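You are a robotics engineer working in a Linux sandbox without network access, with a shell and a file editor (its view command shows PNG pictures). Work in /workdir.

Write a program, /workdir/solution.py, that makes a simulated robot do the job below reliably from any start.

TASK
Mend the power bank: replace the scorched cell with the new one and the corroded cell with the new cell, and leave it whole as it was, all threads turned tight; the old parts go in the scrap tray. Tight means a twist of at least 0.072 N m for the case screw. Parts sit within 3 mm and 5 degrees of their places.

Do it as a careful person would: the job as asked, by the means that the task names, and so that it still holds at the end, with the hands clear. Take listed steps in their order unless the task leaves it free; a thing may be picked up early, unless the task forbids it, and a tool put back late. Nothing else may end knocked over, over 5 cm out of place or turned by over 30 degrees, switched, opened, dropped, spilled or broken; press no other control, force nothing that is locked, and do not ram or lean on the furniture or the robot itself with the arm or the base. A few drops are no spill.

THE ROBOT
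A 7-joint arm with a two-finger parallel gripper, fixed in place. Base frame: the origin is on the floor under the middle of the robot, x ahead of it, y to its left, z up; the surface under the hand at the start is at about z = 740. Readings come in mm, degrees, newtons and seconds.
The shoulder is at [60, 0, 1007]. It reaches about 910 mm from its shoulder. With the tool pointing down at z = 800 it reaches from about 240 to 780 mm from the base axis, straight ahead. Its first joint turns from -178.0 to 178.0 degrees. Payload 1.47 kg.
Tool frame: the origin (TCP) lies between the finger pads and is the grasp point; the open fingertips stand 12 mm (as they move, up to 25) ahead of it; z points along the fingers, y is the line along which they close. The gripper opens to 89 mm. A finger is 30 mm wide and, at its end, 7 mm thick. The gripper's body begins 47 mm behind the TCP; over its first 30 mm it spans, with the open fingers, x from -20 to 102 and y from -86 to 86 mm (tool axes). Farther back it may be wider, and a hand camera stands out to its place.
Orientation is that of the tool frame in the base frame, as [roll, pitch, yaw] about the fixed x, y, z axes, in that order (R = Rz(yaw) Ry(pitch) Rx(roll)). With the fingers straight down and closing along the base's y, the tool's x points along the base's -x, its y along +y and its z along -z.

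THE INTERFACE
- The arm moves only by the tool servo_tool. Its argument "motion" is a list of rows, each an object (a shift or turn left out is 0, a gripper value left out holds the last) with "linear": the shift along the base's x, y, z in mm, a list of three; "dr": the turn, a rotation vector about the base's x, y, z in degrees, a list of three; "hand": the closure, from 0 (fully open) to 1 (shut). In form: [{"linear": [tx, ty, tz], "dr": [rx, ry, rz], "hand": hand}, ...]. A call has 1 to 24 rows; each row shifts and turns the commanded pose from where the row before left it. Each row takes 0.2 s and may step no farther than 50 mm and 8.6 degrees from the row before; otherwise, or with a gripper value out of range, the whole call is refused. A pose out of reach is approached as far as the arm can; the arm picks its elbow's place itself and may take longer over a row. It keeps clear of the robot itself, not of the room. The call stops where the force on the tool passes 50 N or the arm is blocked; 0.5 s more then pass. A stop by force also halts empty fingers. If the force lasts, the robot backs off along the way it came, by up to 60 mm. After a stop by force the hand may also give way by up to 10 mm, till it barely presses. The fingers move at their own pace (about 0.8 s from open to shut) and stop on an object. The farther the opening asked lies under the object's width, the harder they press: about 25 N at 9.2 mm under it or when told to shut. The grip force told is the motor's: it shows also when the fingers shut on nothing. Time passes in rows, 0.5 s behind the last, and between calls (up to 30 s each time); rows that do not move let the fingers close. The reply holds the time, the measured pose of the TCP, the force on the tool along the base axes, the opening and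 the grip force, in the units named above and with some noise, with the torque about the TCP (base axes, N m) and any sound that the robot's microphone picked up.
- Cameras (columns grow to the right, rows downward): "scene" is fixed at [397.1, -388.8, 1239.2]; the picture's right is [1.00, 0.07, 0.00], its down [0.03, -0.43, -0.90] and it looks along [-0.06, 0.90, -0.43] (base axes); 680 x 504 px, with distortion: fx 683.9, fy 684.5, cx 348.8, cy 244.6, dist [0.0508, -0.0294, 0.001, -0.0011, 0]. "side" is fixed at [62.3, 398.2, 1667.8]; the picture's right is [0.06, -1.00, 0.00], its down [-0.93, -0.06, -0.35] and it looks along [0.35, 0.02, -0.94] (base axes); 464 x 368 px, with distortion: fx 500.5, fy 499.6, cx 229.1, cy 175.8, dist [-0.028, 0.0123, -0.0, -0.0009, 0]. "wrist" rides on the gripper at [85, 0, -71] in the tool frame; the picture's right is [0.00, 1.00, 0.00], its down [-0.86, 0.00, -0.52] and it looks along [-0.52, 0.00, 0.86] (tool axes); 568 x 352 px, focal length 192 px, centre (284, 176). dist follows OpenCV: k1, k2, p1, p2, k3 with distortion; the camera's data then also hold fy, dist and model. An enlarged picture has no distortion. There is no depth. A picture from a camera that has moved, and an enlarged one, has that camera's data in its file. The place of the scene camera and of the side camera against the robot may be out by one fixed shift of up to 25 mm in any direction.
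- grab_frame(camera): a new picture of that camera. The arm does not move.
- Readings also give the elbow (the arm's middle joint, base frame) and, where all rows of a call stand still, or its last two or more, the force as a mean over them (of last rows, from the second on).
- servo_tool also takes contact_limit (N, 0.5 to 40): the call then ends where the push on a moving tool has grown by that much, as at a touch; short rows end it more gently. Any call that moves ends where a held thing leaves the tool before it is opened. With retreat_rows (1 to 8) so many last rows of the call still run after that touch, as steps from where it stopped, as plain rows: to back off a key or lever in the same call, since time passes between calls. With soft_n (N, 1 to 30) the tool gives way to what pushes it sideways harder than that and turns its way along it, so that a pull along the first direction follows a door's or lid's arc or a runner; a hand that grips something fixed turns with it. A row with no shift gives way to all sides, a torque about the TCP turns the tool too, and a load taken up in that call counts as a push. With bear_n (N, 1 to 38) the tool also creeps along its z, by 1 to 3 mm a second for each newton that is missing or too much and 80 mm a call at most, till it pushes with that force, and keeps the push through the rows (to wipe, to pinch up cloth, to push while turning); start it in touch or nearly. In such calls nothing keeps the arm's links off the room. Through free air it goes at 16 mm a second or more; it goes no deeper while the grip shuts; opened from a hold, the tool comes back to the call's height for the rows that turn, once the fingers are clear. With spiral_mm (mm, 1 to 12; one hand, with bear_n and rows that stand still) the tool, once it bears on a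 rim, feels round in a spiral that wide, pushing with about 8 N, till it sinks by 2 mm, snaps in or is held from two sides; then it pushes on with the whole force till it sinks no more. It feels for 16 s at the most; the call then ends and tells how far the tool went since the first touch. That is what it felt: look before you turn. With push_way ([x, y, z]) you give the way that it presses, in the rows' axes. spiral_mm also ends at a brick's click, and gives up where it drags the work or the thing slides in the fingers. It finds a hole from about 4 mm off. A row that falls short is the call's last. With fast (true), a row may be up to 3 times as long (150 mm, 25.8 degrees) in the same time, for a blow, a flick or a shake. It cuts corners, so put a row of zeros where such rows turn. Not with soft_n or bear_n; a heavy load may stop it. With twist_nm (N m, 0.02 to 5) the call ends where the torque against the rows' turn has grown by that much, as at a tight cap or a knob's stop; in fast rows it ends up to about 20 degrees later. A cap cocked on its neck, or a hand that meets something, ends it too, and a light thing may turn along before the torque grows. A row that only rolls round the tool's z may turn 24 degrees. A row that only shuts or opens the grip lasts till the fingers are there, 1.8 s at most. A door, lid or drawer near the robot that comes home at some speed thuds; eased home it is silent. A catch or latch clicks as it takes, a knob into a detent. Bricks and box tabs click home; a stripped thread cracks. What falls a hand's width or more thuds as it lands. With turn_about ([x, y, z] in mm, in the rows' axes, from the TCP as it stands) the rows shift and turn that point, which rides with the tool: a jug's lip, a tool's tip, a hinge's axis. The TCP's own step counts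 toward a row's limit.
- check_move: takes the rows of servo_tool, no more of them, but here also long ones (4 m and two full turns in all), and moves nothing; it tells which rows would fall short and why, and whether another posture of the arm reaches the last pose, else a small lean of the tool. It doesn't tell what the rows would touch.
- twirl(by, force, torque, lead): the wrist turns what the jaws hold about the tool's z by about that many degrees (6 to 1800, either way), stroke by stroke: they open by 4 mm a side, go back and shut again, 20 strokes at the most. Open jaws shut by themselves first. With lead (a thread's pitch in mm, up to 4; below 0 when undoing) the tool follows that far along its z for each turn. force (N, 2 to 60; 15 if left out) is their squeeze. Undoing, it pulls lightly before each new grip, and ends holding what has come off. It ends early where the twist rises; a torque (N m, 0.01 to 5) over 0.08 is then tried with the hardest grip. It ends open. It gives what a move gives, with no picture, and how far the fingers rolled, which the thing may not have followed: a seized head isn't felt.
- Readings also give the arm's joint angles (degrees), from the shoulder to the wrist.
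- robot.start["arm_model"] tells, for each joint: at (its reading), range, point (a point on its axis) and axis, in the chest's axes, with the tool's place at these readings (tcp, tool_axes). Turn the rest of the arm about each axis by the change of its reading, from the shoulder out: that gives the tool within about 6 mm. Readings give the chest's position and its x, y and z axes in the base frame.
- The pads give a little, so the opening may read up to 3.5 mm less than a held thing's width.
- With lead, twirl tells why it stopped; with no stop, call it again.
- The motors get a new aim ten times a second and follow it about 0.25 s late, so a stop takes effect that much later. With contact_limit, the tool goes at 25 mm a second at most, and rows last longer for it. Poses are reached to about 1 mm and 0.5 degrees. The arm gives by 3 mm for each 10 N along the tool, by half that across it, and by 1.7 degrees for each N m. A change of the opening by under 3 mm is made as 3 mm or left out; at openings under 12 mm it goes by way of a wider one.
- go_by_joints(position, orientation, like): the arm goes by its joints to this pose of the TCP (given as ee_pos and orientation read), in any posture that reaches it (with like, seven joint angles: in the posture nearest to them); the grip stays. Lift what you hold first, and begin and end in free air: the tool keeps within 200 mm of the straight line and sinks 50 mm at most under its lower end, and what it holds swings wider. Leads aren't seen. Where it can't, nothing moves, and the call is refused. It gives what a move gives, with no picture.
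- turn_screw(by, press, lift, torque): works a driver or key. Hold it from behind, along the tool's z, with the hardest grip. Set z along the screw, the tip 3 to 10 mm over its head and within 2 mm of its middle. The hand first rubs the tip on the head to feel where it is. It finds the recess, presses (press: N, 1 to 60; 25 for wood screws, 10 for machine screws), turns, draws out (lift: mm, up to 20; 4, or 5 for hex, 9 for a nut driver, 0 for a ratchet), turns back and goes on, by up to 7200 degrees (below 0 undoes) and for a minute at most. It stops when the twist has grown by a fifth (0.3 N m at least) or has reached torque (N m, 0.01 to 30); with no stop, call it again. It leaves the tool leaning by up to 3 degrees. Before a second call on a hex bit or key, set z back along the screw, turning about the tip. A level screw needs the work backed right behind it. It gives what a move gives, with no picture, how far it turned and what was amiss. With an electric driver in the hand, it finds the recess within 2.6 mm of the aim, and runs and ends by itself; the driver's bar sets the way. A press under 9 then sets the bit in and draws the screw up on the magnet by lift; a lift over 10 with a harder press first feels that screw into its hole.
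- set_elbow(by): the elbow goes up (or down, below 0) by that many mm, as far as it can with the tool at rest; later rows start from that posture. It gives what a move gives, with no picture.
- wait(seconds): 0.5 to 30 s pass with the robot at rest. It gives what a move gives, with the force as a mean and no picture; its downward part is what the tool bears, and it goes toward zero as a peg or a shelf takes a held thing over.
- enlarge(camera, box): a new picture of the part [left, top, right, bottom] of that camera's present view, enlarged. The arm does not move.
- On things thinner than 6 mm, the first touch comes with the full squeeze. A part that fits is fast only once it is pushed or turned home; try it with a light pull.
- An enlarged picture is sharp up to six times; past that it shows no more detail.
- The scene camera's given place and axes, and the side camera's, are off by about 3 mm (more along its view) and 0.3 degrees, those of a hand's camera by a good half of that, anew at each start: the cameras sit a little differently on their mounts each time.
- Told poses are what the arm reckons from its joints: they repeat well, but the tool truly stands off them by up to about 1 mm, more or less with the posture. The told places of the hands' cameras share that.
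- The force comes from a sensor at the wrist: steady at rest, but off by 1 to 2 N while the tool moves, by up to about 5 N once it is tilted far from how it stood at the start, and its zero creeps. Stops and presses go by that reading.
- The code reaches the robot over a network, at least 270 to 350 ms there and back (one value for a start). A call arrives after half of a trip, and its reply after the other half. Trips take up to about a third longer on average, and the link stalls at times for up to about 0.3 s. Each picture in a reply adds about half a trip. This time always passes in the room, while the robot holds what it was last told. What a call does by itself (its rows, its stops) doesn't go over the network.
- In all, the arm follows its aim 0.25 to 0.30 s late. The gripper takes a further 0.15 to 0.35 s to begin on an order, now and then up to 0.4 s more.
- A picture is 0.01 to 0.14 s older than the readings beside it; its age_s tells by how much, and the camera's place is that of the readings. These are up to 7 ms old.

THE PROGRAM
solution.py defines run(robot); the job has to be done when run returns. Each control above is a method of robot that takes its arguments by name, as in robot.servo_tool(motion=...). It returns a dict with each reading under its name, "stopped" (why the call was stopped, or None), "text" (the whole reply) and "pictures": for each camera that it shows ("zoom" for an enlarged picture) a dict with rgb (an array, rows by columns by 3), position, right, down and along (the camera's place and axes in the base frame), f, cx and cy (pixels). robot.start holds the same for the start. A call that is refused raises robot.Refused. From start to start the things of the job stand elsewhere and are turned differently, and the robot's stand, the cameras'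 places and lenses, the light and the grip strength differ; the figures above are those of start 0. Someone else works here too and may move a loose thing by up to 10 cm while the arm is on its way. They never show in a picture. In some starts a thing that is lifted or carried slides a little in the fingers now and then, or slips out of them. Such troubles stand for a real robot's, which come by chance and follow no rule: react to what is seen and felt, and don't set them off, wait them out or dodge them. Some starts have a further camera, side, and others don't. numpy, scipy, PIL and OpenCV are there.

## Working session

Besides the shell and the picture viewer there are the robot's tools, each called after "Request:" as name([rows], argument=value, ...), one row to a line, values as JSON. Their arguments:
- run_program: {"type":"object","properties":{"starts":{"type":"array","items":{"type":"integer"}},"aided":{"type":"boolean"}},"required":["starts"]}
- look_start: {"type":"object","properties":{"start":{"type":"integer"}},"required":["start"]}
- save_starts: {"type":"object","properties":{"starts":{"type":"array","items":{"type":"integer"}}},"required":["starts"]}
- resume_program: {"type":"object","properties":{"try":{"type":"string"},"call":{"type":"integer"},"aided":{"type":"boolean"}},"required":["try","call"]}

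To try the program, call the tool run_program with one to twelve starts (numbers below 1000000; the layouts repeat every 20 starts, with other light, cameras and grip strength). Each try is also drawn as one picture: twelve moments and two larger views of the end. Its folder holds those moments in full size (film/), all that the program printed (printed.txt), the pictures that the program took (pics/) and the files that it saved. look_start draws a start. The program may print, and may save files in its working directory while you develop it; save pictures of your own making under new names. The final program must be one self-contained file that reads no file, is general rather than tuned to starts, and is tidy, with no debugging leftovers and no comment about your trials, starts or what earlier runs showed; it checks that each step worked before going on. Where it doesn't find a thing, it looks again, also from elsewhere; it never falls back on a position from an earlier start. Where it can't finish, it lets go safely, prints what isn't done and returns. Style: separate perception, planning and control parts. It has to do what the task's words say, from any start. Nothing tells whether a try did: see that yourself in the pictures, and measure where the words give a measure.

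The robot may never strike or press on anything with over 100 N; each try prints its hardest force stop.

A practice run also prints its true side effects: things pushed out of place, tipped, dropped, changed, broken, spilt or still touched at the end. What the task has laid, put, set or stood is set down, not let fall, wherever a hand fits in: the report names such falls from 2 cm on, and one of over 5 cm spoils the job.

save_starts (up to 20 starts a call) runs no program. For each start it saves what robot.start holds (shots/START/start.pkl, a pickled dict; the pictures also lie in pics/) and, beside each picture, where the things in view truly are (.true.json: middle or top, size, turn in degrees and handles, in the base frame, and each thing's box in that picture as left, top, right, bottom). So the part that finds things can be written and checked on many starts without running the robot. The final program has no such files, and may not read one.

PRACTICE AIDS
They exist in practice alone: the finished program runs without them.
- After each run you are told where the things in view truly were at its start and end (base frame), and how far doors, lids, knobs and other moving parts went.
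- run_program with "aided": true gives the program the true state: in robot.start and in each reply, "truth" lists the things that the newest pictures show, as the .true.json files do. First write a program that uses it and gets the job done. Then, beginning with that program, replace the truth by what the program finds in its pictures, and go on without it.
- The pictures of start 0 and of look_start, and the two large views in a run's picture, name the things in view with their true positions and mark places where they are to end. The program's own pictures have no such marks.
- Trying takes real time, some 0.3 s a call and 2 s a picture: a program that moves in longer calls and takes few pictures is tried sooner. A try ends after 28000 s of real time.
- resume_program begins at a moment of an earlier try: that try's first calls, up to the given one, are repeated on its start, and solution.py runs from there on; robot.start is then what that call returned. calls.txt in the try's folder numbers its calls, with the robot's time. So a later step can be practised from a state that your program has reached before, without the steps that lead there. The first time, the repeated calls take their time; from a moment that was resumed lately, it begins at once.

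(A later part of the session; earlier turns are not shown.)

```bash
cd /workdir && cat src/c_finders.py
```

```text
# ======================================================================================================================
# Perception: the bench
# ======================================================================================================================

LEVEL = 0.02  # sigma of what a thing's support does not let change


def fixture_candidates(views):
    """Places that look like the blue fixture in far pictures, the likeliest first."""
    places = [place for view in views for place in search(
        view, (*SHOULDER[:2], TABLE + 18), 800, 'blue', *slab(FIXTURE_HALF, 40), 6.0, range(0, 180, 15), 2)]
    backed = [(sum(s for s, other in places if length(other.p - pose.p) < 70) + score, pose) for score, pose in places]
    chosen = []
    for score, pose in sorted(backed, key=lambda place: -place[0]):
        if score > 0.2 and all(length(other.p - pose.p) > 100 for other in chosen):
            chosen.append(pose)
    return chosen


def fixture_outline(eye):
    return rectangle((0, 0, FIXTURE_TOP), FIXTURE_HALF, 'blue', 2, 3).facing(eye, False)


def closed_bank(frame):
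    return [Box.upright(frame, np.add(COVER_HALF, 1.5), COVER_TOP + 1, FIXTURE_TOP - 5)]


def find_fixture(view, near):
    """The bank's frame from a picture taken above it, with y away from the robot, or None."""
    (score, pose), = search(view, (*near[:2], TABLE + FIXTURE_TOP), 200, 'blue', *slab(FIXTURE_HALF, 12, (78, 22)))
    if score < 0.4:
        return None
    frame = pose.at_height(TABLE).along(bearing(pose.p - SHOULDER) - 90)
    frame, share = fit_pose([view], frame, fixture_outline, (9, 9, LEVEL, LEVEL, LEVEL, 5), (8, 5, 4),
                            boxes=closed_bank(frame))
    return Pose.level(frame.p, frame.yaw) if share > 0.5 else None


def table_white(view, frame):
    """The colour of the bare table round the fixture."""
    points = frame(rectangle((0, 0, 0), np.add(FIXTURE_HALF, 45), 'any', step=4).points)
    return np.median(view.colours(view.project(points[view.shows(points)]), view.raw), axis=0)


def bare_table(view, frame, radius=380, step=5.0):
    """Points on the table round the frame, and for each the distance to the nearest place that is not bare."""
    points, rgb, seen = view.from_above(frame.p, radius, step)
    light = rgb.mean(-1)
    bare = seen & (light > 0.62) & (np.ptp(rgb, axis=-1) < 0.13 * light)
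    return points, step * cv2.distanceTransform(np.pad(bare, 1).astype('uint8'), cv2.DIST_L2, 5)[1:-1, 1:-1]


def calibrate(views, cameras, frame, height_sigma):
    """Fits the hand camera's mount, the fixture and the case together, to pictures from several sides.

    Returns the mount's error, the fixture's frame, the case's frame and the share of edges met.
    """
    outlines = [fixture_outline(frame.inv()(camera.p)) for camera in cameras]
    top = Cover.outline(None)

    def frames(x):
        fixture = frame.nudged(x[6:9], (0, 0, x[9]))
        return fixture, fixture.nudged((x[10], x[11], 0), (0, 0, x[12]))

    def place(x):
        fixture, case = frames(x)
        placed = []
        for view, camera, outline in zip(views, cameras, outlines):
            camera = camera.nudged(x[:3], x[3:6])
            placed += [(view, camera, fixture, outline, closed_bank(case)), (view, camera, case.raised(DECK), top, ())]
        return placed

    x, share = fit(place, (2, 2, 2, 0.6, 0.3, 0.3, 4, 4, height_sigma, 1, 1, 1, 0.5), (6, 4, 2, 1, 0.6))
    return (x[:6], *frames(x), share)


def standoff_outline(eye):
    return joined(circle((x, 0, STANDOFF_TOP), STANDOFF_RADIUS, 'yellow').facing(eye, False)
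                  + circle((x, 0, STANDOFF_TOP), 2.3, 'dark', 16)
                  + flanks((x, 0, POST_TOP + 3), 12, STANDOFF_RADIUS, eye, 'yellow', 1.5) for x in SCREWS)


def find_case(view, near):
    """The open case's frame by its two brass standoffs, or None."""
    case, share = fit_pose([view], near, standoff_outline, (1, 1, LEVEL, LEVEL, LEVEL, 0.5), (2.5, 1.5, 1, 0.6))
    return Pose.level(case.p, case.yaw) if share > 0.4 else None


def cell_kinds(view, case):
    """What stands in each socket, seen from the side: 'good', 'scorched', 'corroded' or None."""
    kinds = []
    for x in SOCKETS:
        toward = unit((case.inv()(view.camera.p) - (x, 0, 0)) * [1, 1, 0])
        points = [(x, 0, z) + CELL_RADIUS * turn([0, 0, a]) @ toward
                  for a in range(-40, 41, 10) for z in range(46, 72, 2)]
        rgb = view.colours(view.project(case(points)))
        shares = {kind: evidence(rgb, colour).mean() for kind, colour in CELL_COLOURS.items()}
        kind = max(shares, key=shares.get)
        kinds.append(kind if shares[kind] > 0.25 else None)
    return kinds


def spot_holder(view, frame):
    """Roughly where the dark block with the new cells and the screwdriver is, or None."""
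    (score, pose), = search(view, frame((0, 0, HOLDER_TOP / 2)), 380, 'dark', *slab(HOLDER_HALF, 25), 4.0)
    return pose.at_height(frame.p[2]).along(frame.yaw) if score > 0.4 else None


def find_holder(view, near, frame):
    """The block's frame from a picture taken above it, with its x the way of the frame's, or None."""
    def outline(eye):
        return rectangle((0, 0, HOLDER_TOP), HOLDER_HALF, 'dark', 2, 3).facing(eye, False)

    (score, pose), = search(view, near((0, 0, HOLDER_TOP)), 50, 'dark', *slab(HOLDER_HALF, 8, (48, 38)))
    pose, share = fit_pose([view], pose.at_height(frame.p[2]), outline, (5, 5, LEVEL, LEVEL, LEVEL, 3), (5, 3, 1))
    return Pose.level(pose.p, pose.yaw).along(frame.yaw) if score > 0.4 and share > 0.4 else None


def find_tray(view, near, radius):
    """The red tray's frame, turned as nearly as can be like near, or None."""
    def outline(eye):
        return rectangle((0, 0, TRAY_TOP), TRAY_HALF, 'red', 12, 3).facing(eye, False)

    (score, pose), = search(view, near((0, 0, 0.8 * TRAY_TOP)), radius, 'red', *slab(TRAY_HALF, 15), 3.0)
    if score < 0.3:
        return None
    pose, _ = fit_pose([view], pose.at_height(near.p[2]), outline, (8, 8, LEVEL, LEVEL, LEVEL, 6), (10, 7, 4, 2))
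    return Pose.level(pose.p, pose.yaw).along(near.yaw)


def find_cap(view, near, yaw):
    """The middle of the screwdriver's cap from above, turned so that y crosses its flats, near to this yaw."""
    points, rgb, seen = view.from_above(near, 32, 0.25)
    count, labels, stats, _ = cv2.connectedComponentsWithStats(((evidence(rgb, 'yellow') > 0.5) & seen).astype('uint8'))
    if count < 2 or not 700 < stats[1:, cv2.CC_STAT_AREA].max() * 0.25 ** 2 < 1400:
        return None
    cap = points[labels == 1 + stats[1:, cv2.CC_STAT_AREA].argmax()]
    across = min(yaw + np.arange(-45, 45), key=lambda a: np.ptp(cap @ turn([0, 0, a])[:, 1]))
    local = cap @ turn([0, 0, across])
    return Pose.level(turn([0, 0, across]) @ (local.min(0) + local.max(0)) / 2, across)


def find_tip(view, reach):
    """The held screwdriver's tip in the tool's frame, seen against something light; reach is its z there."""
    axis = np.arange(-16, 16, 0.1)
    points = np.stack(np.meshgrid(axis, axis, [reach]), -1)[:, :, 0]
    light = view.colours(view.project(view.tool(points))).mean(-1)
    dark = (light < 0.55 * np.percentile(light, 80)) & view.shows(view.tool(points.reshape(-1, 3))).reshape(light.shape)
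    count, labels, stats, _ = cv2.connectedComponentsWithStats(dark.astype('uint8'))
    blades = [k for k in range(1, count) if stats[k, cv2.CC_STAT_AREA] > 800 and 45 < stats[k, cv2.CC_STAT_HEIGHT] < 95]
    if not blades:
        return None
    blade = min((points[labels == k] for k in blades), key=lambda blade: abs(blade[:, 1].mean()))
    end = blade[:, 0].max()
    return np.array([end - 0.8, blade[blade[:, 0] > end - 5, 1].mean(), reach])


# ======================================================================================================================
# Perception: the loose parts
# ======================================================================================================================

CELL_COLOURS = {'good': 'navy', 'scorched': 'brown', 'corroded': 'green'}


class Part:
    """A loose part: its shape, its looks and where it is thought to be. lost says that this has to be found anew."""

    half, height = (0.0, 0.0), 0.0

    def __init__(self, name, pose):
        self.name, self.pose, self.lost = name, pose, False

    def boxes(self, pose):
        return [Box.upright(pose, self.half, self.height)]

    def skin(self, pose, step=1e3):
        return np.vstack([box.skin(step) for box in self.boxes(pose)])

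    @property
    def middle(self):
        return self.pose((0, 0, self.height / 2))


class Cover(Part):
    half, height = COVER_HALF, COVER_HEIGHT

    def boxes(self, pose):
        heads = [Box.upright(pose.nudged((x, 0, 0)), (HEAD_WIDTH / 2,) * 2, COVER_HEIGHT + HEAD_HEIGHT + THREAD)
                 for x in SCREWS]
        return super().boxes(pose) + heads

    @staticmethod
    def outline(eye):
        ports = joined(rectangle((s * PORT, 0, COVER_HEIGHT), PORT_HALF, 'dark', 0.8, 1) for s in (-1, 1))
        return ports + rectangle((0, 0, COVER_HEIGHT), COVER_HALF, 'any', 5, 3)


class Board(Part):
    half, height = BOARD_HALF, BOARD_HEIGHT

    @staticmethod
    def outline(eye):
        edge = rectangle((0, 0, BOARD_THICKNESS), BOARD_HALF, 'green', 1.5, 3)
        near = ((edge.outward * (eye - edge.points)).sum(1) > 0)[:, None]
        holes = joined(circle((x, 0, BOARD_THICKNESS), BOARD_HOLE, np.negative(CUES['green']), 16) for x in SCREWS)
        return Outline(edge.points - near * BOARD_THICKNESS * UP, *edge.parts()[1:]) + holes.facing(eye)


class Cell(Part):
    half, height = (CELL_RADIUS, CELL_RADIUS), CELL_LENGTH

    def __init__(self, name, pose, kind):
        super().__init__(name, pose)
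        self.colour = CELL_COLOURS[kind]

    @staticmethod
    def outline(eye):
        outline = flanks((0, 0, 2), CELL_SHOULDER - 4, CELL_RADIUS, eye, 'any', 1.5)
        for z, way in ((CELL_SHOULDER, 1), (CELL_HEM, -1)):
            rim = circle((0, 0, z), CELL_RADIUS, 'any', 40)
            outline += rim if way * (eye[2] - z) > 0 else rim.facing(eye)
        return outline


class Driver(Part):
    """The screwdriver, in a frame at its tip with z up its shank and y across the flats of its handle."""

    half, height = (SHANK_RADIUS, SHANK_RADIUS), DRIVER_LENGTH

    def __init__(self, name, pose):
        super().__init__(name, pose)
        self.offset = np.array([*HANDLE_OFFSET, 0])

    def boxes(self, pose):
        handle = Box.upright(pose.nudged(self.offset), (HANDLE_WIDTH / 2,) * 2, DRIVER_LENGTH, SHANK_LENGTH)
        return [Box.upright(pose, self.half, SHANK_LENGTH), handle]


class Bench:
    """What is known of the things on the table."""

    def __init__(self, fixture):
        self.fixture = self.case = fixture
        self.holder = self.tray = self.table = None
        self.parts = []

    def add(self, part):
        self.parts.append(part)
        return part

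    def socket(self, x):
        return self.case.nudged((x, 0, SOCKET_FLOOR))

    def boxes(self, without=None):
        boxes = [Box.upright(self.fixture, FIXTURE_HALF, FIXTURE_TOP), Box.upright(self.case, CASE_HALF, DECK),
                 Box.upright(self.holder, HOLDER_HALF, HOLDER_TOP), Box.upright(self.tray, TRAY_HALF, TRAY_FLOOR)]
        for frame, (a, _) in ((self.fixture, FIXTURE_HALF), (self.holder, HOLDER_HALF)):
            boxes.append(Box.upright(frame, (a + LUG[0], LUG[1]), LUG[2]))
        for s, x in zip((-1, 1), SCREWS):
            post, (a, b) = self.case.nudged((x, 0, 0)), TRAY_HALF
            boxes += [Box.upright(post, POST_HALF, POST_TOP), Box.upright(post, (STANDOFF_RADIUS,) * 2, STANDOFF_TOP),
                      Box.upright(self.tray.nudged((s * (a - 2), 0, 0)), (2, b), TRAY_TOP),
                      Box.upright(self.tray.nudged((0, s * (b - 2), 0)), (a, 2), TRAY_TOP)]
        return boxes + [box for part in self.parts if part is not without for box in part.boxes(part.pose)]

    def backdrop(self):
        """Steps that cover the leaflet, which leans back behind the fixture and beside the tray."""
        tray = self.fixture.inv()(self.tray.p)
        left = tray[0] + 150 if tray[1] > 40 else -450
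        return [Box(self.fixture, (left, 110 + 22 * k, 0), (450, 400, 53 * (k + 1))) for k in range(5)]

    def in_tray(self, part):
        x, y, z = self.tray.inv()(part.middle)
        return abs(x) < TRAY_HALF[0] - 5 and abs(y) < TRAY_HALF[1] - 5 and z < TRAY_FLOOR + part.height / 2 + 3
```

```bash
cd /workdir && cat src/d_planning.py src/e_control.py
```

```text
# ======================================================================================================================
# Planning: reach and routes
# ======================================================================================================================

def wrist_after(wrist, start, goal):
    """The last joint's angle once the tool has gone from start to goal the way round that keeps it nearest 0."""
    swing = wrap(bearing(goal.p - SHOULDER) - bearing(start.p - SHOULDER))
    return wrap(wrist + swing - (goal.yaw - start.yaw))


def route(start, goal, wrist, step, angle=8.0):
    """Poses on the straight line to goal, no more than step and angle apart, and the last joint's angle at the end."""
    end = wrist_after(wrist, start, goal)
    spin = wrist + wrap(bearing(goal.p - SHOULDER) - bearing(start.p - SHOULDER)) - end
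    lean = turn_of(turn([0, 0, -spin]) @ goal.R @ start.R.T)
    way = goal.p - start.p
    n = int(np.ceil(max(1, length(way) / step, (abs(spin) + length(lean)) / angle)))
    return [Pose(start.p + t * way, turn([0, 0, t * spin]) @ turn(t * lean) @ start.R)
            for t in np.arange(1, n + 1) / n], end


def camera_over(point, yaw, z):
    """The upright tool pose at height z that has its camera straight over the point."""
    return Pose.down((*point[:2], z), yaw).nudged((-CAMERA.p[0], 0, 0))


def within(point, radius):
    """The point, drawn in to this distance from the shoulder's axis."""
    out = (point - SHOULDER) * [1, 1, 0]
    return point - unit(out) * max(0.0, length(out) - radius)


def stretch(tool):
    """How far the wrist is from the shoulder."""
    axis = tool.R[:, 2]
    out = tool.p - WRIST_BEHIND * axis - SHOULDER
    return length(out - WRIST_ASIDE * unit(out - (out @ axis) * axis))


def reachable(tool):
    return stretch(tool) < STRETCH and length((tool.p - WRIST_BEHIND * tool.R[:, 2] - SHOULDER)[:2]) > 190


def drawn_in(tool):
    """The pose, shifted towards the robot till the arm reaches it."""
    while stretch(tool) >= STRETCH and length((tool.p - SHOULDER)[:2]) > 300:
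        tool = tool.shifted(-3 * unit((tool.p - SHOULDER) * [1, 1, 0]))
    return tool


class Terrain:
    """The height of what stands on the table, widened by a margin, on a grid in the fixture's frame."""

    STEP, SIZE = 1.0, 1100

    def __init__(self, bench, without=None, margin=2):
        self.frame = bench.fixture
        heights = np.zeros((self.SIZE, self.SIZE), np.float32)
        blocks = [self.frame.inv()(box.skin()) for box in bench.boxes(without) + bench.backdrop()]
        for corners in sorted(blocks, key=lambda corners: corners[:, 2].max()):
            cv2.fillConvexPoly(heights, cv2.convexHull(self.cells(corners)), float(corners[:, 2].max()))
        self.heights = cv2.dilate(heights, cv2.getStructuringElement(cv2.MORPH_ELLIPSE, (2 * margin + 1,) * 2))

    def cells(self, points):
        return np.clip(np.round(points[:, :2] / self.STEP) + self.SIZE // 2, 0, self.SIZE - 1).astype(np.int32)

    def clearance(self, pose, points):
        """How far these points, given in the pose's frame, can go straight down."""
        points = (self.frame.inv() * pose)(points)
        column, row = self.cells(points).T
        return float((points[:, 2] - self.heights[row, column]).min())


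def detours(frame, start, goal):
    """Ways from start to goal, as lists of stops: straight, and round the front of the fixture."""
    across, front = frame.R[:, 0], -frame.R[:, 1]
    past = np.clip(frame.inv()(goal.p)[0], -115, 115) - frame.inv()(start.p)[0]
    for out, back in product((0, 35, 70), repeat=2):
        yield start.shifted(out * front), goal.shifted(back * front), goal
        if out and not back:
            yield start.shifted(out * front), start.shifted(out * front + past * across), goal


def low_route(terrain, points, start, goal, wrist, margin=8.0):
    """Poses that take the points just clear over the terrain to above goal: up, across and down, each only once."""
    options = []
    for stops in detours(terrain.frame, start, goal):
        poses, angle = [start], wrist
        for stop in stops:
            leg, angle = route(poses[-1], stop, angle, 4, 2)
            poses += leg
        floor = np.array([pose.p[2] - terrain.clearance(pose, points) + margin for pose in poses])
        floor[[0, -1]] = np.maximum(floor[[0, -1]], (start.p[2], goal.p[2]))
        hill = maximum_filter1d(np.minimum(np.maximum.accumulate(floor), np.maximum.accumulate(floor[::-1])[::-1]), 5)
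        index = np.arange(len(hill))
        poses = [pose.at_height(z) for pose, z in zip(poses, (hill - 8.0 * np.abs(index[:, None] - index)).max(1))]
        cost = sum(300 + (pose(points[::7])[:, 2].min() - terrain.frame.p[2]) ** 2
                   + 1e5 * (stretch(pose) > STRETCH) for pose in poses)
        options.append((cost, poses, poses[-1].at_height(floor[-1])))
    _, poses, end = min(options, key=lambda option: option[0])
    rows = route(start, poses[0], wrist, 8)[0] + poses[:1]
    for pose, following in zip(poses[1:], poses[2:]):
        if length(following.p - rows[-1].p) > 16 or length(turn_of(following.R @ rows[-1].R.T)) > 6:
            rows.append(pose)
    return rows + poses[-1:] + route(poses[-1], end, 0, 8)[0]


# ======================================================================================================================
# Planning: holds and places
# ======================================================================================================================

class Hold:
    """A way to hold a part: the tool's pose in the part's frame, the width there and the opening to come with."""

    def __init__(self, tool, width, room=12.0):
        self.tool, self.width, self.opening = tool, width, width + room


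def from_above(point, yaw, lean=0.0, depth=12.0):
    """The tool with the point between its pads, depth ahead of the TCP, leaned round the line that they close along."""
    return Pose.down(point, yaw).nudged((0, 0, 0), (0, lean, 0)).nudged((0, 0, -depth))


def holds(part):
    """The ways to hold a part, the best first."""
    leans = (0, 4, -4, 8, -8, 14, -14, 22, -22)
    if isinstance(part, Cover):
        return [Hold(from_above((0, 0, 43), yaw), 2 * COVER_HALF[1], 14) for yaw in (180, 0)]
    if isinstance(part, Board):
        return [Hold(from_above((0, 0, 16.3), yaw), COIL_WIDTH) for yaw in (180, 0)]
    if isinstance(part, Driver):
        return [Hold(from_above((0, part.offset[1], 70), 0, lean), HANDLE_WIDTH, 20) for lean in leans]
    return [Hold(from_above((0, 0, 58), 180, lean), 2 * CELL_RADIUS) for lean in leans]


def spins(part, pose):
    """The poses that are the same as this one for the part."""
    angles = sorted(range(-165, 181, 15), key=lambda a: (a % 90 > 0, abs(a))) if isinstance(part, Cell) else [0]
    return [pose.nudged((0, 0, 0), (0, 0, angle)) for angle in angles]


def choose_hold(part, places, terrain):
    """A hold that is free both where the part is and at one of the places: (hold, the part's pose, place), or None."""
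    for hold in holds(part):
        hand = hand_points(hold.opening)

        def free(pose):
            tool = pose * hold.tool
            return (tool.R[2, 2] < -0.45 and reachable(tool) and reachable(tool.raised(45))
                    and terrain.clearance(tool, hand) > 0.8)

        start = next(filter(free, spins(part, part.pose)), None)
        place = start and next((pose for place in places for pose in filter(free, spins(part, place))), None)
        if place:
            return hold, start, place
    return None


def table_places(bench, part, half, aside=0.0, count=6):
    """Frames on the bare table for something of this half size, in line with the fixture, the best first.

    They lie near to the part and, as far as there is room, at least aside from the fixture's middle along it.
    """
    points, room = bench.table
    shape, step = points.shape[:2], length(points[0, 1] - points[0, 0])
    points, room = points.reshape(-1, 3), room.ravel()
    for box in bench.boxes(part):
        local = box.pose.inv()(points)
        beyond = np.maximum(np.maximum(box.low - local, local - box.high), 0) @ box.pose.R.T
        room = np.minimum(room, np.linalg.norm(beyond[:, :2], axis=1))
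    axis = np.arange(-20, 21) * step
    grid = np.stack(np.meshgrid(axis, axis, [0.0]), -1)[:, :, 0] @ bench.fixture.R
    footprint = np.all(np.abs(grid[..., :2]) <= half, axis=-1).astype('uint8')
    room = cv2.erode(room.reshape(shape).astype(np.float32), footprint).ravel()
    flat = bench.fixture.inv()(points)
    out = np.linalg.norm((points - SHOULDER)[:, :2], axis=1)
    merit = (np.minimum(room, 36) - 0.04 * np.linalg.norm((points - part.middle)[:, :2], axis=1)
             - 0.15 * np.maximum(aside - np.abs(flat[:, 0]), 0) - 30 * (flat[:, 1] > 0))
    merit[(room < 15) | (out < 240) | (out > 660)] = -np.inf
    places = []
    while len(places) < count and np.isfinite(merit.max()):
        places.append(bench.fixture.nudged(flat[merit.argmax()]))
        merit[np.linalg.norm(points - places[-1].p, axis=1) < 40] = -np.inf
    return places


def tray_places(bench, cell):
    """Places for a cell in the tray, away from what is in it already."""
    others = [part.middle for part in bench.parts if part is not cell and bench.in_tray(part)]
    points = bench.tray([(x, y, TRAY_FLOOR) for x, y in ((-22, 0), (22, 0), (0, -18), (0, 18))])
    return [Pose(point, bench.fixture.R) for point in points
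            if all(length((point - other)[:2]) > 40 for other in others)]


# ======================================================================================================================
# Control: the arm and its camera
# ======================================================================================================================

LOOKOUT = TABLE + 335  # TCP height at which the hand is over everything on the table
CLEAR = TABLE + 120    # height at which the empty hand passes over the parts and the screwdriver


class Arm:
    """Moves the tool. tool is its measured pose, aim the pose that its last order stands for."""

    def __init__(self, robot):
        self.robot = robot
        self.holding = None
        self.read(robot.start)
        self.forget_aim()

    def read(self, reply):
        self.tool = Pose(reply['ee_pos'], Rotation.from_euler('xyz', reply['orientation'], degrees=True).as_matrix())
        self.gap = reply['finger_gap']
        self.force = np.array(reply['contact_force'])
        self.wrist = reply['joint angles'][6]
        self.stopped = reply.get('stopped') or ''

    def call(self, name, **arguments):
        self.read(getattr(self.robot, name)(**arguments))
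        if self.stopped:
            self.forget_aim()
        if self.holding and (self.gap < self.holding - 4 or 'left the tool' in self.stopped):
            self.holding = None
            raise Setback('it slipped out of the fingers')

    def forget_aim(self):
        self.aim, self.readings = self.tool, 1

    def learn_aim(self):
        """Averages the joints' sticking out of aim; in free air only."""
        if length(self.tool.p - self.aim.p) > 2.5:
            return self.forget_aim()
        self.readings = min(self.readings + 1, 4)
        self.aim = Pose(self.aim.p + (self.tool.p - self.aim.p) / self.readings,
                        turn(turn_of(self.tool.R @ self.aim.R.T) / self.readings) @ self.aim.R)

    def follow(self, poses, gap=None, **options):
        """Runs one row for each pose. Returns whether it got through."""
        for first in range(0, len(poses), 24):
            rows = []
            for pose in poses[first:first + 24]:
                shift, spin = np.round(pose.p - self.aim.p, 1), np.round(turn_of(pose.R @ self.aim.R.T), 1)
                self.aim = Pose(self.aim.p + shift, turn(spin) @ self.aim.R)
                rows.append({'linear': shift.tolist(), 'dr': spin.tolist()})
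            if gap is not None:
                rows[0]['hand'] = float(np.clip(1 - gap / WIDEST, 0, 1))
            self.call('servo_tool', motion=rows, **options)
            if self.stopped:
                return False
        return True

    def travel(self, poses, gap=None, **options):
        """Follows the poses through free air."""
        if not self.follow(poses, gap, **options):
            raise Setback('the hand met something on its way')
        self.learn_aim()

    def move(self, *goals, step=35.0, gap=None, **options):
        """Goes through the goals in straight lines, in free air."""
        poses, wrist = [self.aim], self.wrist
        for goal in goals:
            more, wrist = route(poses[-1], goal, wrist, step)
            poses += more + [goal]
        self.travel(poses[1:], gap, **options)

    def go(self, goal, gap=None, height=CLEAR):
        """Takes the empty hand up, across and down to goal."""
        start, hand = self.aim, hand_points(0)
        below = max(pose.p[2] - pose(hand)[:, 2].min() for pose in (start, goal))
        top = max(height + below, min(goal.p[2], start.p[2]))
        if length((goal.p - start.p)[:2]) > 8 or length(turn_of(goal.R @ start.R.T)) > 5:
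            if start.p[2] < top - 1:
                self.move(drawn_in(start.at_height(top)))
            return self.move(drawn_in(goal.at_height(max(top, goal.p[2]))), drawn_in(goal), gap=gap)
        self.move(drawn_in(goal), gap=gap)

    def rise(self, height, step=8.0):
        self.move(drawn_in(self.aim.raised(height)), step=step)

    def settle(self, goal, tolerance=0.3, tries=8):
        """Comes to rest at goal. The joints stick, so each new try begins with a short way up and out."""
        for k in range(tries):
            if length(self.tool.p - goal.p) < tolerance * (1 + k / tries):
                break
            self.move(goal.shifted(turn([0, 0, 137 * k]) @ (2.5, 0, 3 + k % 3)), goal)

    def feel(self, depth, step=0.6):
        """Goes slowly down by this depth or till something pushes back. Returns whether something did."""
        return not self.follow(route(self.aim, self.aim.raised(-depth), self.wrist, step)[0], contact_limit=2.5)

    def roll(self, angle, rise=0.0):
        """Turns the tool round its own axis, anticlockwise seen from above."""
        n = int(np.ceil(abs(angle) / 23.5))
        if not self.follow([self.aim.nudged((0, 0, -t * rise), (0, 0, -t * angle)) for t in np.arange(1, n + 1) / n]):
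            raise Setback('the hand met something as it turned')

    def open(self, gap):
        self.holding = None
        self.call('servo_tool', motion=[{'hand': float(np.clip(1 - gap / WIDEST, 0, 1))}])

    def shut(self, width, tolerance=2.5):
        """Shuts the fingers on something of this width."""
        self.open(0)
        if abs(self.gap - width) > tolerance:
            raise Setback(f'the fingers shut to {self.gap:.0f} mm, not to {width:.0f}')

    def grasp(self, width):
        """Shuts the fingers on a part and watches it from then on."""
        self.shut(width, 2.5 + width / 20)
        self.holding = self.gap

    def rest(self):
        self.call('wait', seconds=0.5)


class Eyes:
    """Takes pictures with the hand camera and knows how its told place, its mount and its colours are off."""

    SIZE, FOCAL = np.array([568.0, 352.0]), 192.0

    def __init__(self, arm):
        self.arm = arm
        self.errors, self.mount, self.white = [], np.zeros(6), None

    def view(self, picture):
        told, nominal = told_camera(picture), self.arm.tool * CAMERA
        self.errors.append([*(told.p - nominal.p), *turn_of(told.R @ nominal.R.T)])
        error = np.median(self.errors, axis=0)
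        camera = Pose(told.p - error[:3], turn(-error[3:]) @ told.R)
        tool = camera * CAMERA.inv()
        return View(picture, camera.nudged(self.mount[:3], self.mount[3:]), self.white,
                    gripper_boxes(tool, self.arm.gap), tool)

    def wide(self):
        return self.view(self.arm.robot.grab_frame(camera='wrist')['pictures']['wrist'])

    def close(self, points, margin=8.0):
        """A picture enlarged to the points."""
        local = (self.arm.tool * CAMERA).inv()(points).reshape(-1, 3)
        depth = np.maximum(local[:, 2:], 20)
        low = self.SIZE / 2 + self.FOCAL * ((local[:, :2] - margin) / depth).min(0)
        high = self.SIZE / 2 + self.FOCAL * ((local[:, :2] + margin) / depth).max(0)
        half = self.SIZE / 2 * np.clip(((high - low) / self.SIZE).max(), 1 / 6, 1)
        if half[0] > 0.45 * self.SIZE[0]:
            return self.wide()
        middle = np.clip((low + high) / 2, half, self.SIZE - half)
        reply = self.arm.robot.enlarge(camera='wrist', box=[*(middle - half).tolist(), *(middle + half).tolist()])
        return self.view(reply['pictures']['zoom'])

    def far(self):
        """New pictures of the fixed cameras."""
        robot = self.arm.robot
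        pictures = [robot.grab_frame(camera=name)['pictures'][name]
                    for name in ('scene', 'side') if name in robot.start['pictures']]
        return [View(picture, told_camera(picture)) for picture in pictures]
```

```bash
cd /workdir && cat src/f_skills.py src/g_job.py
```

```text
# ======================================================================================================================
# Control: looking for things
# ======================================================================================================================

def over(frame, x, y, z, yaw=90):
    """The upright tool at a place given in a frame."""
    return frame * Pose.down((x, y, z), yaw)


class Scout:
    """Takes the hand camera to where it sees things, and notes them on the bench."""

    def __init__(self, arm):
        self.arm, self.eyes = arm, Eyes(arm)
        self.bench = Bench(self.locate())

    def locate(self):
        """Finds the fixture: from the fixed cameras first, then from above."""
        def places():
            yield from (pose.p for pose in fixture_candidates(self.eyes.far() + [self.eyes.wide()]))
            yield from (SHOULDER + turn([0, 0, a]) @ (480, 0, 0) for a in (30, -10, 70, -50))

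        for near in places():
            near = within(near, 600)
            self.arm.go(camera_over(near, bearing(near - SHOULDER), LOOKOUT), WIDEST, LOOKOUT - 25)
            view = self.eyes.wide()
            frame = find_fixture(view, near)
            if frame:
                self.eyes.white = table_white(view, frame)
                return frame
        raise Trouble('the power bank is not to be found')

    def overviews(self):
        """Pictures of the whole bench, each from another place."""
        for x in (0, -150, 150):
            self.arm.go(over(self.bench.fixture, x, -20, LOOKOUT - TABLE), WIDEST)
            yield self.eyes.wide()

    def survey(self):
        bench = self.bench
        for view in self.overviews():
            bench.table = bench.table or bare_table(view, bench.fixture)
            bench.holder = bench.holder or spot_holder(view, bench.fixture)
            bench.tray = bench.tray or find_tray(view, bench.fixture, 420)
            if bench.holder and bench.tray:
                return
        raise Trouble('the new cells or the scrap tray are not to be found')

    def calibrate(self):
        """Calibrates the hand camera on the closed bank and feels the height of the cover."""
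        arm, bench, views = self.arm, self.bench, []
        for yaw in (90, 180, 0):
            arm.go(over(bench.case, 0, 0, 170, yaw))
            views.append(self.eyes.close(np.vstack([Box.upright(bench.case, FIXTURE_HALF, FIXTURE_TOP, 20).skin(),
                                                    Box.upright(bench.case, COVER_HALF, COVER_TOP, 90).skin()]), 6))
        cameras = [view.camera for view in views]
        _, fixture, case, _ = calibrate(views, cameras, bench.fixture, 3.0)
        top = COVER_TOP + finger_tip(15)
        arm.go(over(case, 0, 0, top + 10), 15)
        touched = arm.feel(20)
        fixture = fixture.at_height(arm.tool.p[2] - top)
        arm.rise(10)
        self.eyes.mount, bench.fixture, bench.case, share = calibrate(views, cameras, fixture, LEVEL)
        if not touched or share < 0.5:
            raise Trouble('the power bank does not look as it should')
        bench.holder, bench.tray = (pose.at_height(bench.fixture.p[2]) for pose in (bench.holder, bench.tray))

    def look_at_holder(self):
        bench = self.bench
        for x, y in ((0, -60), (-40, -40), (40, -80)):
            self.arm.go(over(bench.holder, x, y, 190))
            view = self.eyes.close(Box.upright(bench.holder, (80, 70), HOLDER_TOP).skin())
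            holder = find_holder(view, bench.holder, bench.fixture)
            if holder:
                bench.holder = holder
                return
        raise Trouble('the block with the new cells is not to be found')

    def look_at_case(self):
        bench = self.bench
        for x, y in ((0, -60), (-20, -40), (20, -75)):
            self.arm.go(over(bench.case, x, y, 150))
            case = find_case(self.eyes.close(Box.upright(bench.case, CASE_HALF, STANDOFF_TOP, POST_TOP).skin()),
                             bench.case)
            if case:
                bench.case = case
                return
        raise Trouble('the open case does not look as it should')

    def look_at_cells(self, wanted):
        """The kinds of the cells in the sockets, from the first side from which they seem as wanted(kinds)."""
        case = self.bench.case
        for x, yaw in ((0, 90), (0, -90), (25, 90)):
            self.arm.go(over(case, x, 0, 150, yaw))
            kinds = cell_kinds(self.eyes.close(Box.upright(case, (55, 10), POST_TOP, DECK).skin()), case)
            if wanted(kinds):
                return kinds
        raise Trouble(f'the cells in the case seem to be {kinds}')

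    def look_at_cover(self, cover):
        """Measures the cover on the case, and the case by it."""
        for x, y in ((0, -50), (20, -30)):
            self.arm.go(over(cover.pose, x, y, 120))
            if self.sight(cover):
                self.bench.case = Pose.level(cover.pose.p, cover.pose.yaw).at_height(self.bench.fixture.p[2])
                return
        raise Trouble('the cover does not sit on the case')

    def glance_at_tray(self, cells):
        """Looks for the tray from where the hand is; cells in it go along. Returns whether it was seen."""
        bench = self.bench
        tray = find_tray(self.eyes.wide(), bench.tray, 130)
        if tray and length(tray.p - bench.tray.p) > 6:
            for cell in filter(bench.in_tray, cells):
                cell.pose = tray * bench.tray.inv() * cell.pose
            bench.tray = tray
        return tray is not None

    def look_at_tray(self, cells):
        for x, y in ((0, -70), (80, -100), (-80, -100)):
            self.arm.go(over(Pose(self.bench.tray.p, self.bench.fixture.R), x, y, 240))
            if self.glance_at_tray(cells):
                return
        raise Trouble('the scrap tray is not to be found')

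    def look_at_driver(self, driver):
        """Measures how the screwdriver stands in its hole. Returns whether it does."""
        holder = self.bench.holder
        tip, yaw = holder((*DRIVER_HOLE, HOLDER_FLOOR)), holder.yaw + 90
        cap = tip + (DRIVER_LENGTH - 11) * UP
        for _ in range(2):
            self.arm.go(camera_over(cap, yaw, TABLE + 150), HANDLE_WIDTH + 20)
            found = find_cap(self.eyes.close(cap, 40), cap, yaw)
            if not found or length((found.p - tip)[:2]) > 12:
                return False
            cap = found.p
        driver.pose = Pose(tip, found.R)
        driver.offset = driver.pose.inv()(cap) * [1, 1, 0]
        return True

    def sight(self, part):
        """Measures a part anew from where the hand is. Returns whether it is about where it was thought to be."""
        view = self.eyes.close(part.skin(part.pose), 10)
        spin = LEVEL if isinstance(part, Cell) and part.pose.tilt < 45 else 3
        pose, share = fit_pose([view], part.pose, part.outline, (4, 4, LEVEL, LEVEL, LEVEL, spin), (4, 2.5, 1.5, 0.8),
                               Pose(part.middle), self.bench.boxes(part))
        if share > 0.5:
            part.pose = pose
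        return share > 0.5

    def in_hand(self, part, held):
        """A held part's pose in the tool's frame, which was held when last known, or None."""
        view = self.eyes.close(part.skin(self.arm.tool * held), 10)
        pose, share = fit_pose([view], view.tool * held, part.outline, (3, 0.2, 4, 0.2, 4, 0.2), (6, 3, 1.5, 0.8, 0.6),
                               view.tool.nudged((0, 0, 12)), self.bench.boxes(part))
        return view.tool.inv() * pose if share > 0.5 else None

    def hunt(self, part):
        """Finds a part that is not where it was."""
        for yaw in (180, 270, 0, 90):
            self.arm.go(Pose.down((*part.middle[:2], TABLE + 170), self.bench.fixture.yaw + yaw).nudged((15, 0, 0)),
                        WIDEST)
            self.eyes.wide()
        raise Trouble(f'the {part.name} is not to be found')


# ======================================================================================================================
# Control: moving parts
# ======================================================================================================================

class Carrier:
    """Picks parts up and puts them down. held is the part's pose in the tool's frame."""

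    NUDGES = ((0, 0), (0, 0), (1.2, 0), (-1.2, 0), (0, 1), (0, -1), (2.4, 0.7), (-2.4, -0.7), (2.4, -1), (-2.4, 1))

    def __init__(self, scout):
        self.scout, self.arm, self.bench = scout, scout.arm, scout.bench
        self.hold = self.held = None

    def persist(self, part, step):
        """Does a step with a part, and after a setback finds the part again and starts the step anew."""
        for _ in range(6):
            try:
                if part.lost:
                    self.scout.hunt(part)
                return step()
            except Setback as setback:
                print(f'The {part.name}: {setback}.')
                self.let_go(part)
                part.lost = True
        raise Trouble(f'the {part.name} could not be handled')

    def hover(self, part):
        """The tool pose over the hold from which the fingers clear the part."""
        grip = part.pose * self.hold.tool
        return grip.raised(part.skin(part.pose)[:, 2].max() + 15 - grip(hand_points(0))[:, 2].min())

    def pick(self, part, places):
        """Takes the part in a hold that suits one of the places, and returns that place."""
        arm = self.arm
        plan = choose_hold(part, places, Terrain(self.bench, part))
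        if not plan:
            raise Setback('there is no way to grip it')
        self.hold, part.pose, place = plan
        arm.go(self.hover(part), self.hold.opening)
        if not isinstance(part, Driver) and not self.scout.sight(part):
            raise Setback('it is not where it was')
        grip, empty = part.pose * self.hold.tool, arm.force[2]
        arm.move(grip.at_height(arm.aim.p[2]))
        arm.move(grip.raised(3), step=5, contact_limit=4)
        arm.move(grip)
        arm.grasp(self.hold.width)
        self.held = self.hold.tool.inv().shifted(arm.tool.inv()(grip.p) * [1, 0, 1])
        arm.rise(7, 3)
        if isinstance(part, Cover) and empty - arm.force[2] > 2.0:
            arm.feel(10)
            self.release(part, part.pose)
            raise Stuck('the cover does not come off')
        return place

    def carry(self, part, place):
        """Takes the held part low over the bench to a little above the place."""
        arm = self.arm
        points = np.vstack([part.skin(self.held, 4), hand_points(arm.gap)])
        arm.travel(low_route(Terrain(self.bench, part), points, arm.aim, place * self.held.inv(), arm.wrist))

    def check_grip(self, part):
        """Looks whether the part has slid in the fingers."""
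        seen = self.scout.in_hand(part, self.held)
        if seen is None:
            self.arm.rest()
            raise Setback('it has moved too far in the fingers')
        if np.abs(part.skin(seen) - part.skin(self.held)).max() > 1.5:
            self.held = seen

    def lower(self, part, place, slack=2.5, look=True):
        """Lowers the part till it bears. Where that is too early, it tries again a little to the side."""
        arm = self.arm
        for k, nudge in enumerate(self.NUDGES):
            if look and k == 1:
                self.check_grip(part)
            goal = place * self.held.inv()
            goal = goal.shifted(turn([0, 0, goal.yaw]) @ (*nudge, 0))
            arm.move(goal.at_height(arm.aim.p[2]))
            if not arm.feel(arm.aim.p[2] - goal.p[2] + 8, 1.2):
                raise Setback('nothing bears it')
            if arm.tool.p[2] - goal.p[2] < slack:
                return
            arm.rise(5)
        raise Setback('it does not go into its place')

    def release(self, part, place):
        self.arm.open(self.hold.opening)
        part.pose, self.held = place, None
        self.arm.rise(self.hover(part).p[2] - self.arm.aim.p[2])

    def put(self, part, place, slack=2.5):
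        self.carry(part, place)
        self.lower(part, place, slack)
        self.release(part, place)
        if not self.scout.sight(part):
            raise Setback('it did not stay where it was put')

    def let_go(self, part):
        """Frees the hand; what it still holds is set down first."""
        arm = self.arm
        with suppress(Setback):
            for place in table_places(self.bench, part, (70, 30), count=1) if arm.holding else ():
                self.carry(part, Pose(place.p - 100 * UP, (arm.tool * self.held).R))
        with suppress(Setback):
            if arm.holding:
                arm.feel(arm.tool.p[2] - TABLE, 1.2)
        if self.held:
            part.pose, self.held = arm.tool * self.held, None
        if self.hold:
            arm.open(max(arm.gap, self.hold.opening))
        arm.rise(max(10, CLEAR + 25 - arm.tool.p[2]))

    def park(self, part):
        """Sets the cover or the board aside on the table."""
        def step():
            place = self.pick(part, table_places(self.bench, part, part.half, 150))
            self.carry(part, place.raised(15))
            self.check_grip(part)
            self.put(part, place, 5)

        self.persist(part, step)

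    def scrap(self, cell, others):
        """Puts a cell in the tray."""
        def step():
            if self.bench.in_tray(cell):
                return
            self.scout.look_at_tray(others)
            place = self.pick(cell, tray_places(self.bench, cell))
            for _ in range(3):
                tray = self.bench.tray
                self.carry(cell, place.raised(TRAY_TOP + 6))
                if not self.scout.glance_at_tray(others):
                    raise Setback('the tray is gone')
                if self.bench.tray is tray:
                    break
                place = Pose((self.bench.tray * tray.inv())(place.p), place.R)
            self.put(cell, place, 20)

        self.persist(cell, step)

    def mount(self, part, x, z, staging=(0, 0, 0)):
        """Puts a part in its place in the case, given in the case's frame, and checks the grip at staging from it."""
        def step():
            self.scout.look_at_case()
            place = self.pick(part, [self.bench.case.nudged((x, 0, z))])
            self.carry(part, place.shifted(self.bench.case.R @ staging))
            self.check_grip(part)
            self.put(part, place)

        self.persist(part, step)


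# ======================================================================================================================
# Control: the screws
# ======================================================================================================================

class Screws:
    """Turns the two screws of the cover: with the fingers while they run freely, with the screwdriver where not."""

    STROKE, TIGHT = 240.0, 0.2

    def __init__(self, carrier, cover, driver):
        self.carrier, self.scout, self.arm, self.bench = carrier, carrier.scout, carrier.arm, carrier.bench
        self.cover, self.driver = cover, driver

    def above(self, x, z):
        """The tool over a screw with its wrist in the middle of its range and its fingertips z over the cover."""
        goal = over(self.bench.case, x, 0, COVER_TOP + z)
        return goal.nudged((0, 0, 0), (0, 0, -wrist_after(self.arm.wrist, self.arm.aim, goal)))

    def height(self, x):
        """How far a screw stands out of its seat, by touch."""
        seated = self.above(x, HEAD_HEIGHT + finger_tip(0))
        self.arm.go(seated.raised(THREAD + 7), 0, COVER_TOP + TABLE + 12)
        self.arm.feel(THREAD + 9)
        height = self.arm.tool.p[2] - seated.p[2]
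        self.arm.rise(10)
        return height

    def twiddle(self, x, way, height, strokes):
        """Turns a screw that stands out by height with the fingers: way 1 undoes it, -1 does it up."""
        arm, lead = self.arm, way * PITCH * self.STROKE / 360
        levels = np.clip(height - 1.8 + lead * np.arange(strokes), 0.4 if way > 0 else 0.9, 3.0)
        goal = self.above(x, finger_tip(HEAD_WIDTH))
        arm.go(goal.raised(16), 16, COVER_TOP + TABLE + 12)
        arm.move(goal.raised(levels[0] + 2), step=4, contact_limit=4)
        arm.move(goal.raised(levels[0]))
        arm.settle(goal.raised(levels[0]))
        for k, level in enumerate(levels):
            arm.roll(-way * self.STROKE / (1 if k else 2), goal.p[2] + level - arm.aim.p[2])
            before = arm.force
            arm.shut(HEAD_WIDTH)
            arm.roll(way * self.STROKE, 0.6 * lead)
            push = (arm.force - before) * [1, 1, 0]
            arm.open(15)
            if length(push) > 1.5:
                arm.move(arm.aim.shifted(min(0.15, 0.7 / length(push)) * push))
        arm.rise(16, 5)

    def by_hand(self, x, way, height):
        """Turns a screw till it is free or seated. Returns how far it still has to go."""
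        end = THREAD if way > 0 else 0.0
        for _ in range(3):
            before = height
            try:
                self.twiddle(x, way, height, int(np.ceil(abs(end - height) / PITCH * 360 / self.STROKE + 0.8)))
            except Setback as setback:
                print(f'A screw: {setback}.')
                self.arm.open(16)
                self.arm.rise(20, 5)
                self.scout.look_at_cover(self.cover)
                before = -way * THREAD + end
            height = self.height(x)
            if way * (end - height) < 0.7 or way * (height - before) < 0.7:
                break
        return way * (end - height)

    def undo(self):
        for x in SCREWS:
            left = self.by_hand(x, 1, 0.0)
            if left > 1.5:
                self.with_driver([x], -1)
                left = self.by_hand(x, 1, THREAD - left)
            if left > 1.5:
                raise Trouble('a screw does not come undone')

    def do_up(self):
        self.scout.look_at_cover(self.cover)
        for x in SCREWS:
            self.by_hand(x, -1, THREAD)
        self.with_driver(SCREWS, 1)

    def upright(self, x, z):
        """The screwdriver's pose with its tip z over the cover, and the hand camera looking along the cover."""
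        return self.bench.case.nudged((x, 0, COVER_TOP + z), (0, 0, 180))

    def measure_tip(self):
        """Finds the held screwdriver's tip: how far out by a touch on the cover, and where across in a picture."""
        arm, carrier = self.arm, self.carrier
        for x in (0, -8, 8):
            carrier.carry(self.driver, self.upright(x, 10))
            if not arm.feel(22):
                raise Setback('its tip is not to be felt')
            reach = (arm.tool.inv() * self.bench.case)((x, 0, COVER_TOP))[2]
            arm.rise(3)
            tip = find_tip(self.scout.eyes.close(arm.tool((0, 0, reach)), 18), reach)
            if tip is not None:
                carrier.held = Pose(tip, carrier.held.R)
                return
        raise Setback('its tip is not to be seen')

    def drive(self, x, way):
        """Tightens a screw (way 1) or breaks it loose (way -1) with the held screwdriver."""
        arm, carrier = self.arm, self.carrier
        for k in range(6):
            if k:
                self.measure_tip()
            start = self.upright(x, HEAD_HEIGHT + 7)
            carrier.carry(self.driver, start)
            goal = start * carrier.held.inv()
            arm.move(goal, step=5)
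            arm.settle(goal, 0.4)
            arm.call('turn_screw', by=720 if way > 0 else -150, press=10, lift=4, torque=self.TIGHT * (1.5 - way / 2))
            arm.forget_aim()
            tip = self.upright(x, HEAD_HEIGHT - RECESS).inv()((arm.tool * carrier.held).p)
            tight = 'twist' in arm.stopped and tip[2] < 1.6 and length(tip[:2]) < 4
            arm.rise(15, 3)
            if tight or way < 0:
                return
        raise Trouble('a screw does not get tight')

    def with_driver(self, screws, way):
        """Fetches the screwdriver, drives the screws and puts it back."""
        carrier, driver, left = self.carrier, self.driver, list(screws)

        def step():
            self.scout.look_at_cover(self.cover)
            if not self.scout.look_at_driver(driver):
                raise Setback('it is not in its hole')
            if not left:
                return
            home = driver.pose
            carrier.pick(driver, [self.upright(0, 10)])
            self.measure_tip()
            while left:
                self.drive(left[0], way)
                left.pop(0)
            self.measure_tip()
            carrier.carry(driver, home)
            carrier.lower(driver, home, 5, look=False)
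            carrier.release(driver, home)
            if not self.scout.look_at_driver(driver):
                raise Setback('it did not stay in its hole')

        carrier.persist(driver, step)


# ======================================================================================================================
# The job
# ======================================================================================================================

class Job:
    def __init__(self, robot):
        self.arm = Arm(robot)
        self.steps = [('finding the things', self.prepare),
                      ('opening the case', self.open_case),
                      ('replacing the scorched cell', lambda: self.replace('scorched')),
                      ('replacing the corroded cell', lambda: self.replace('corroded')),
                      ('closing the case', self.close_case),
                      ('tightening the screws', lambda: self.screws.do_up()),
                      ('the last check', self.check)]
        self.scout = self.bench = self.carrier = self.screws = self.cover = self.board = None
        self.kinds, self.cells, self.spares, self.scrapped = [], [], [], []

    def prepare(self):
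        self.scout = scout = Scout(self.arm)
        self.bench = bench = scout.bench
        self.carrier = Carrier(scout)
        scout.survey()
        scout.calibrate()
        scout.look_at_holder()
        self.cover = bench.add(Cover('cover', bench.case.raised(DECK)))
        self.board = bench.add(Board('board', bench.case.raised(POST_TOP)))
        self.cells = [bench.add(Cell('cell', bench.socket(x), 'good')) for x in SOCKETS]
        self.spares = [bench.add(Cell('new cell', bench.holder.nudged((*hole, HOLDER_FLOOR)), 'good'))
                       for hole in CELL_HOLES]
        driver = bench.add(Driver('screwdriver', bench.holder.nudged((*DRIVER_HOLE, HOLDER_FLOOR), (0, 0, 90))))
        self.screws = Screws(self.carrier, self.cover, driver)

    def open_case(self):
        self.screws.undo()
        try:
            self.carrier.park(self.cover)
        except Stuck:
            self.scout.look_at_cover(self.cover)
            for x in SCREWS:
                self.screws.by_hand(x, 1, THREAD - 2)
            self.carrier.park(self.cover)
        self.carrier.park(self.board)
        self.scout.look_at_case()
        self.kinds = self.scout.look_at_cells(lambda kinds: kinds.count('scorched') == kinds.count('corroded') == 1)

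    def replace(self, kind):
        k = self.kinds.index(kind)
        old, new = self.cells[k], self.spares.pop(0)
        old.name, old.colour, old.pose = f'{kind} cell', CELL_COLOURS[kind], self.bench.socket(SOCKETS[k])
        self.carrier.scrap(old, self.scrapped)
        self.scrapped.append(old)
        self.carrier.mount(new, SOCKETS[k], SOCKET_FLOOR, (0, -55, DECK))

    def close_case(self):
        self.scout.look_at_cells(lambda kinds: all(kind == 'good' for kind in kinds))
        self.carrier.mount(self.board, 0, POST_TOP)
        self.carrier.mount(self.cover, 0, DECK)

    def check(self):
        self.scout.look_at_cover(self.cover)

    def withdraw(self):
        """Takes the hand clear of everything."""
        arm = self.arm
        with suppress(Setback):
            if arm.holding:
                arm.feel(arm.tool.p[2] - TABLE, 1.2)
        with suppress(Setback):
            arm.open(min(WIDEST, arm.gap + 12))
            arm.rise(max(10, TABLE + 230 - arm.tool.p[2]), 12)

    def mend(self):
        try:
            while self.steps:
                self.steps[0][1]()
                self.steps.pop(0)
        except (Trouble, Setback, self.arm.robot.Refused) as trouble:
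            print(f'Stopped: {trouble}. Not done: {", ".join(name for name, _ in self.steps)}.')
        self.withdraw()


def run(robot):
    Job(robot).mend()
```

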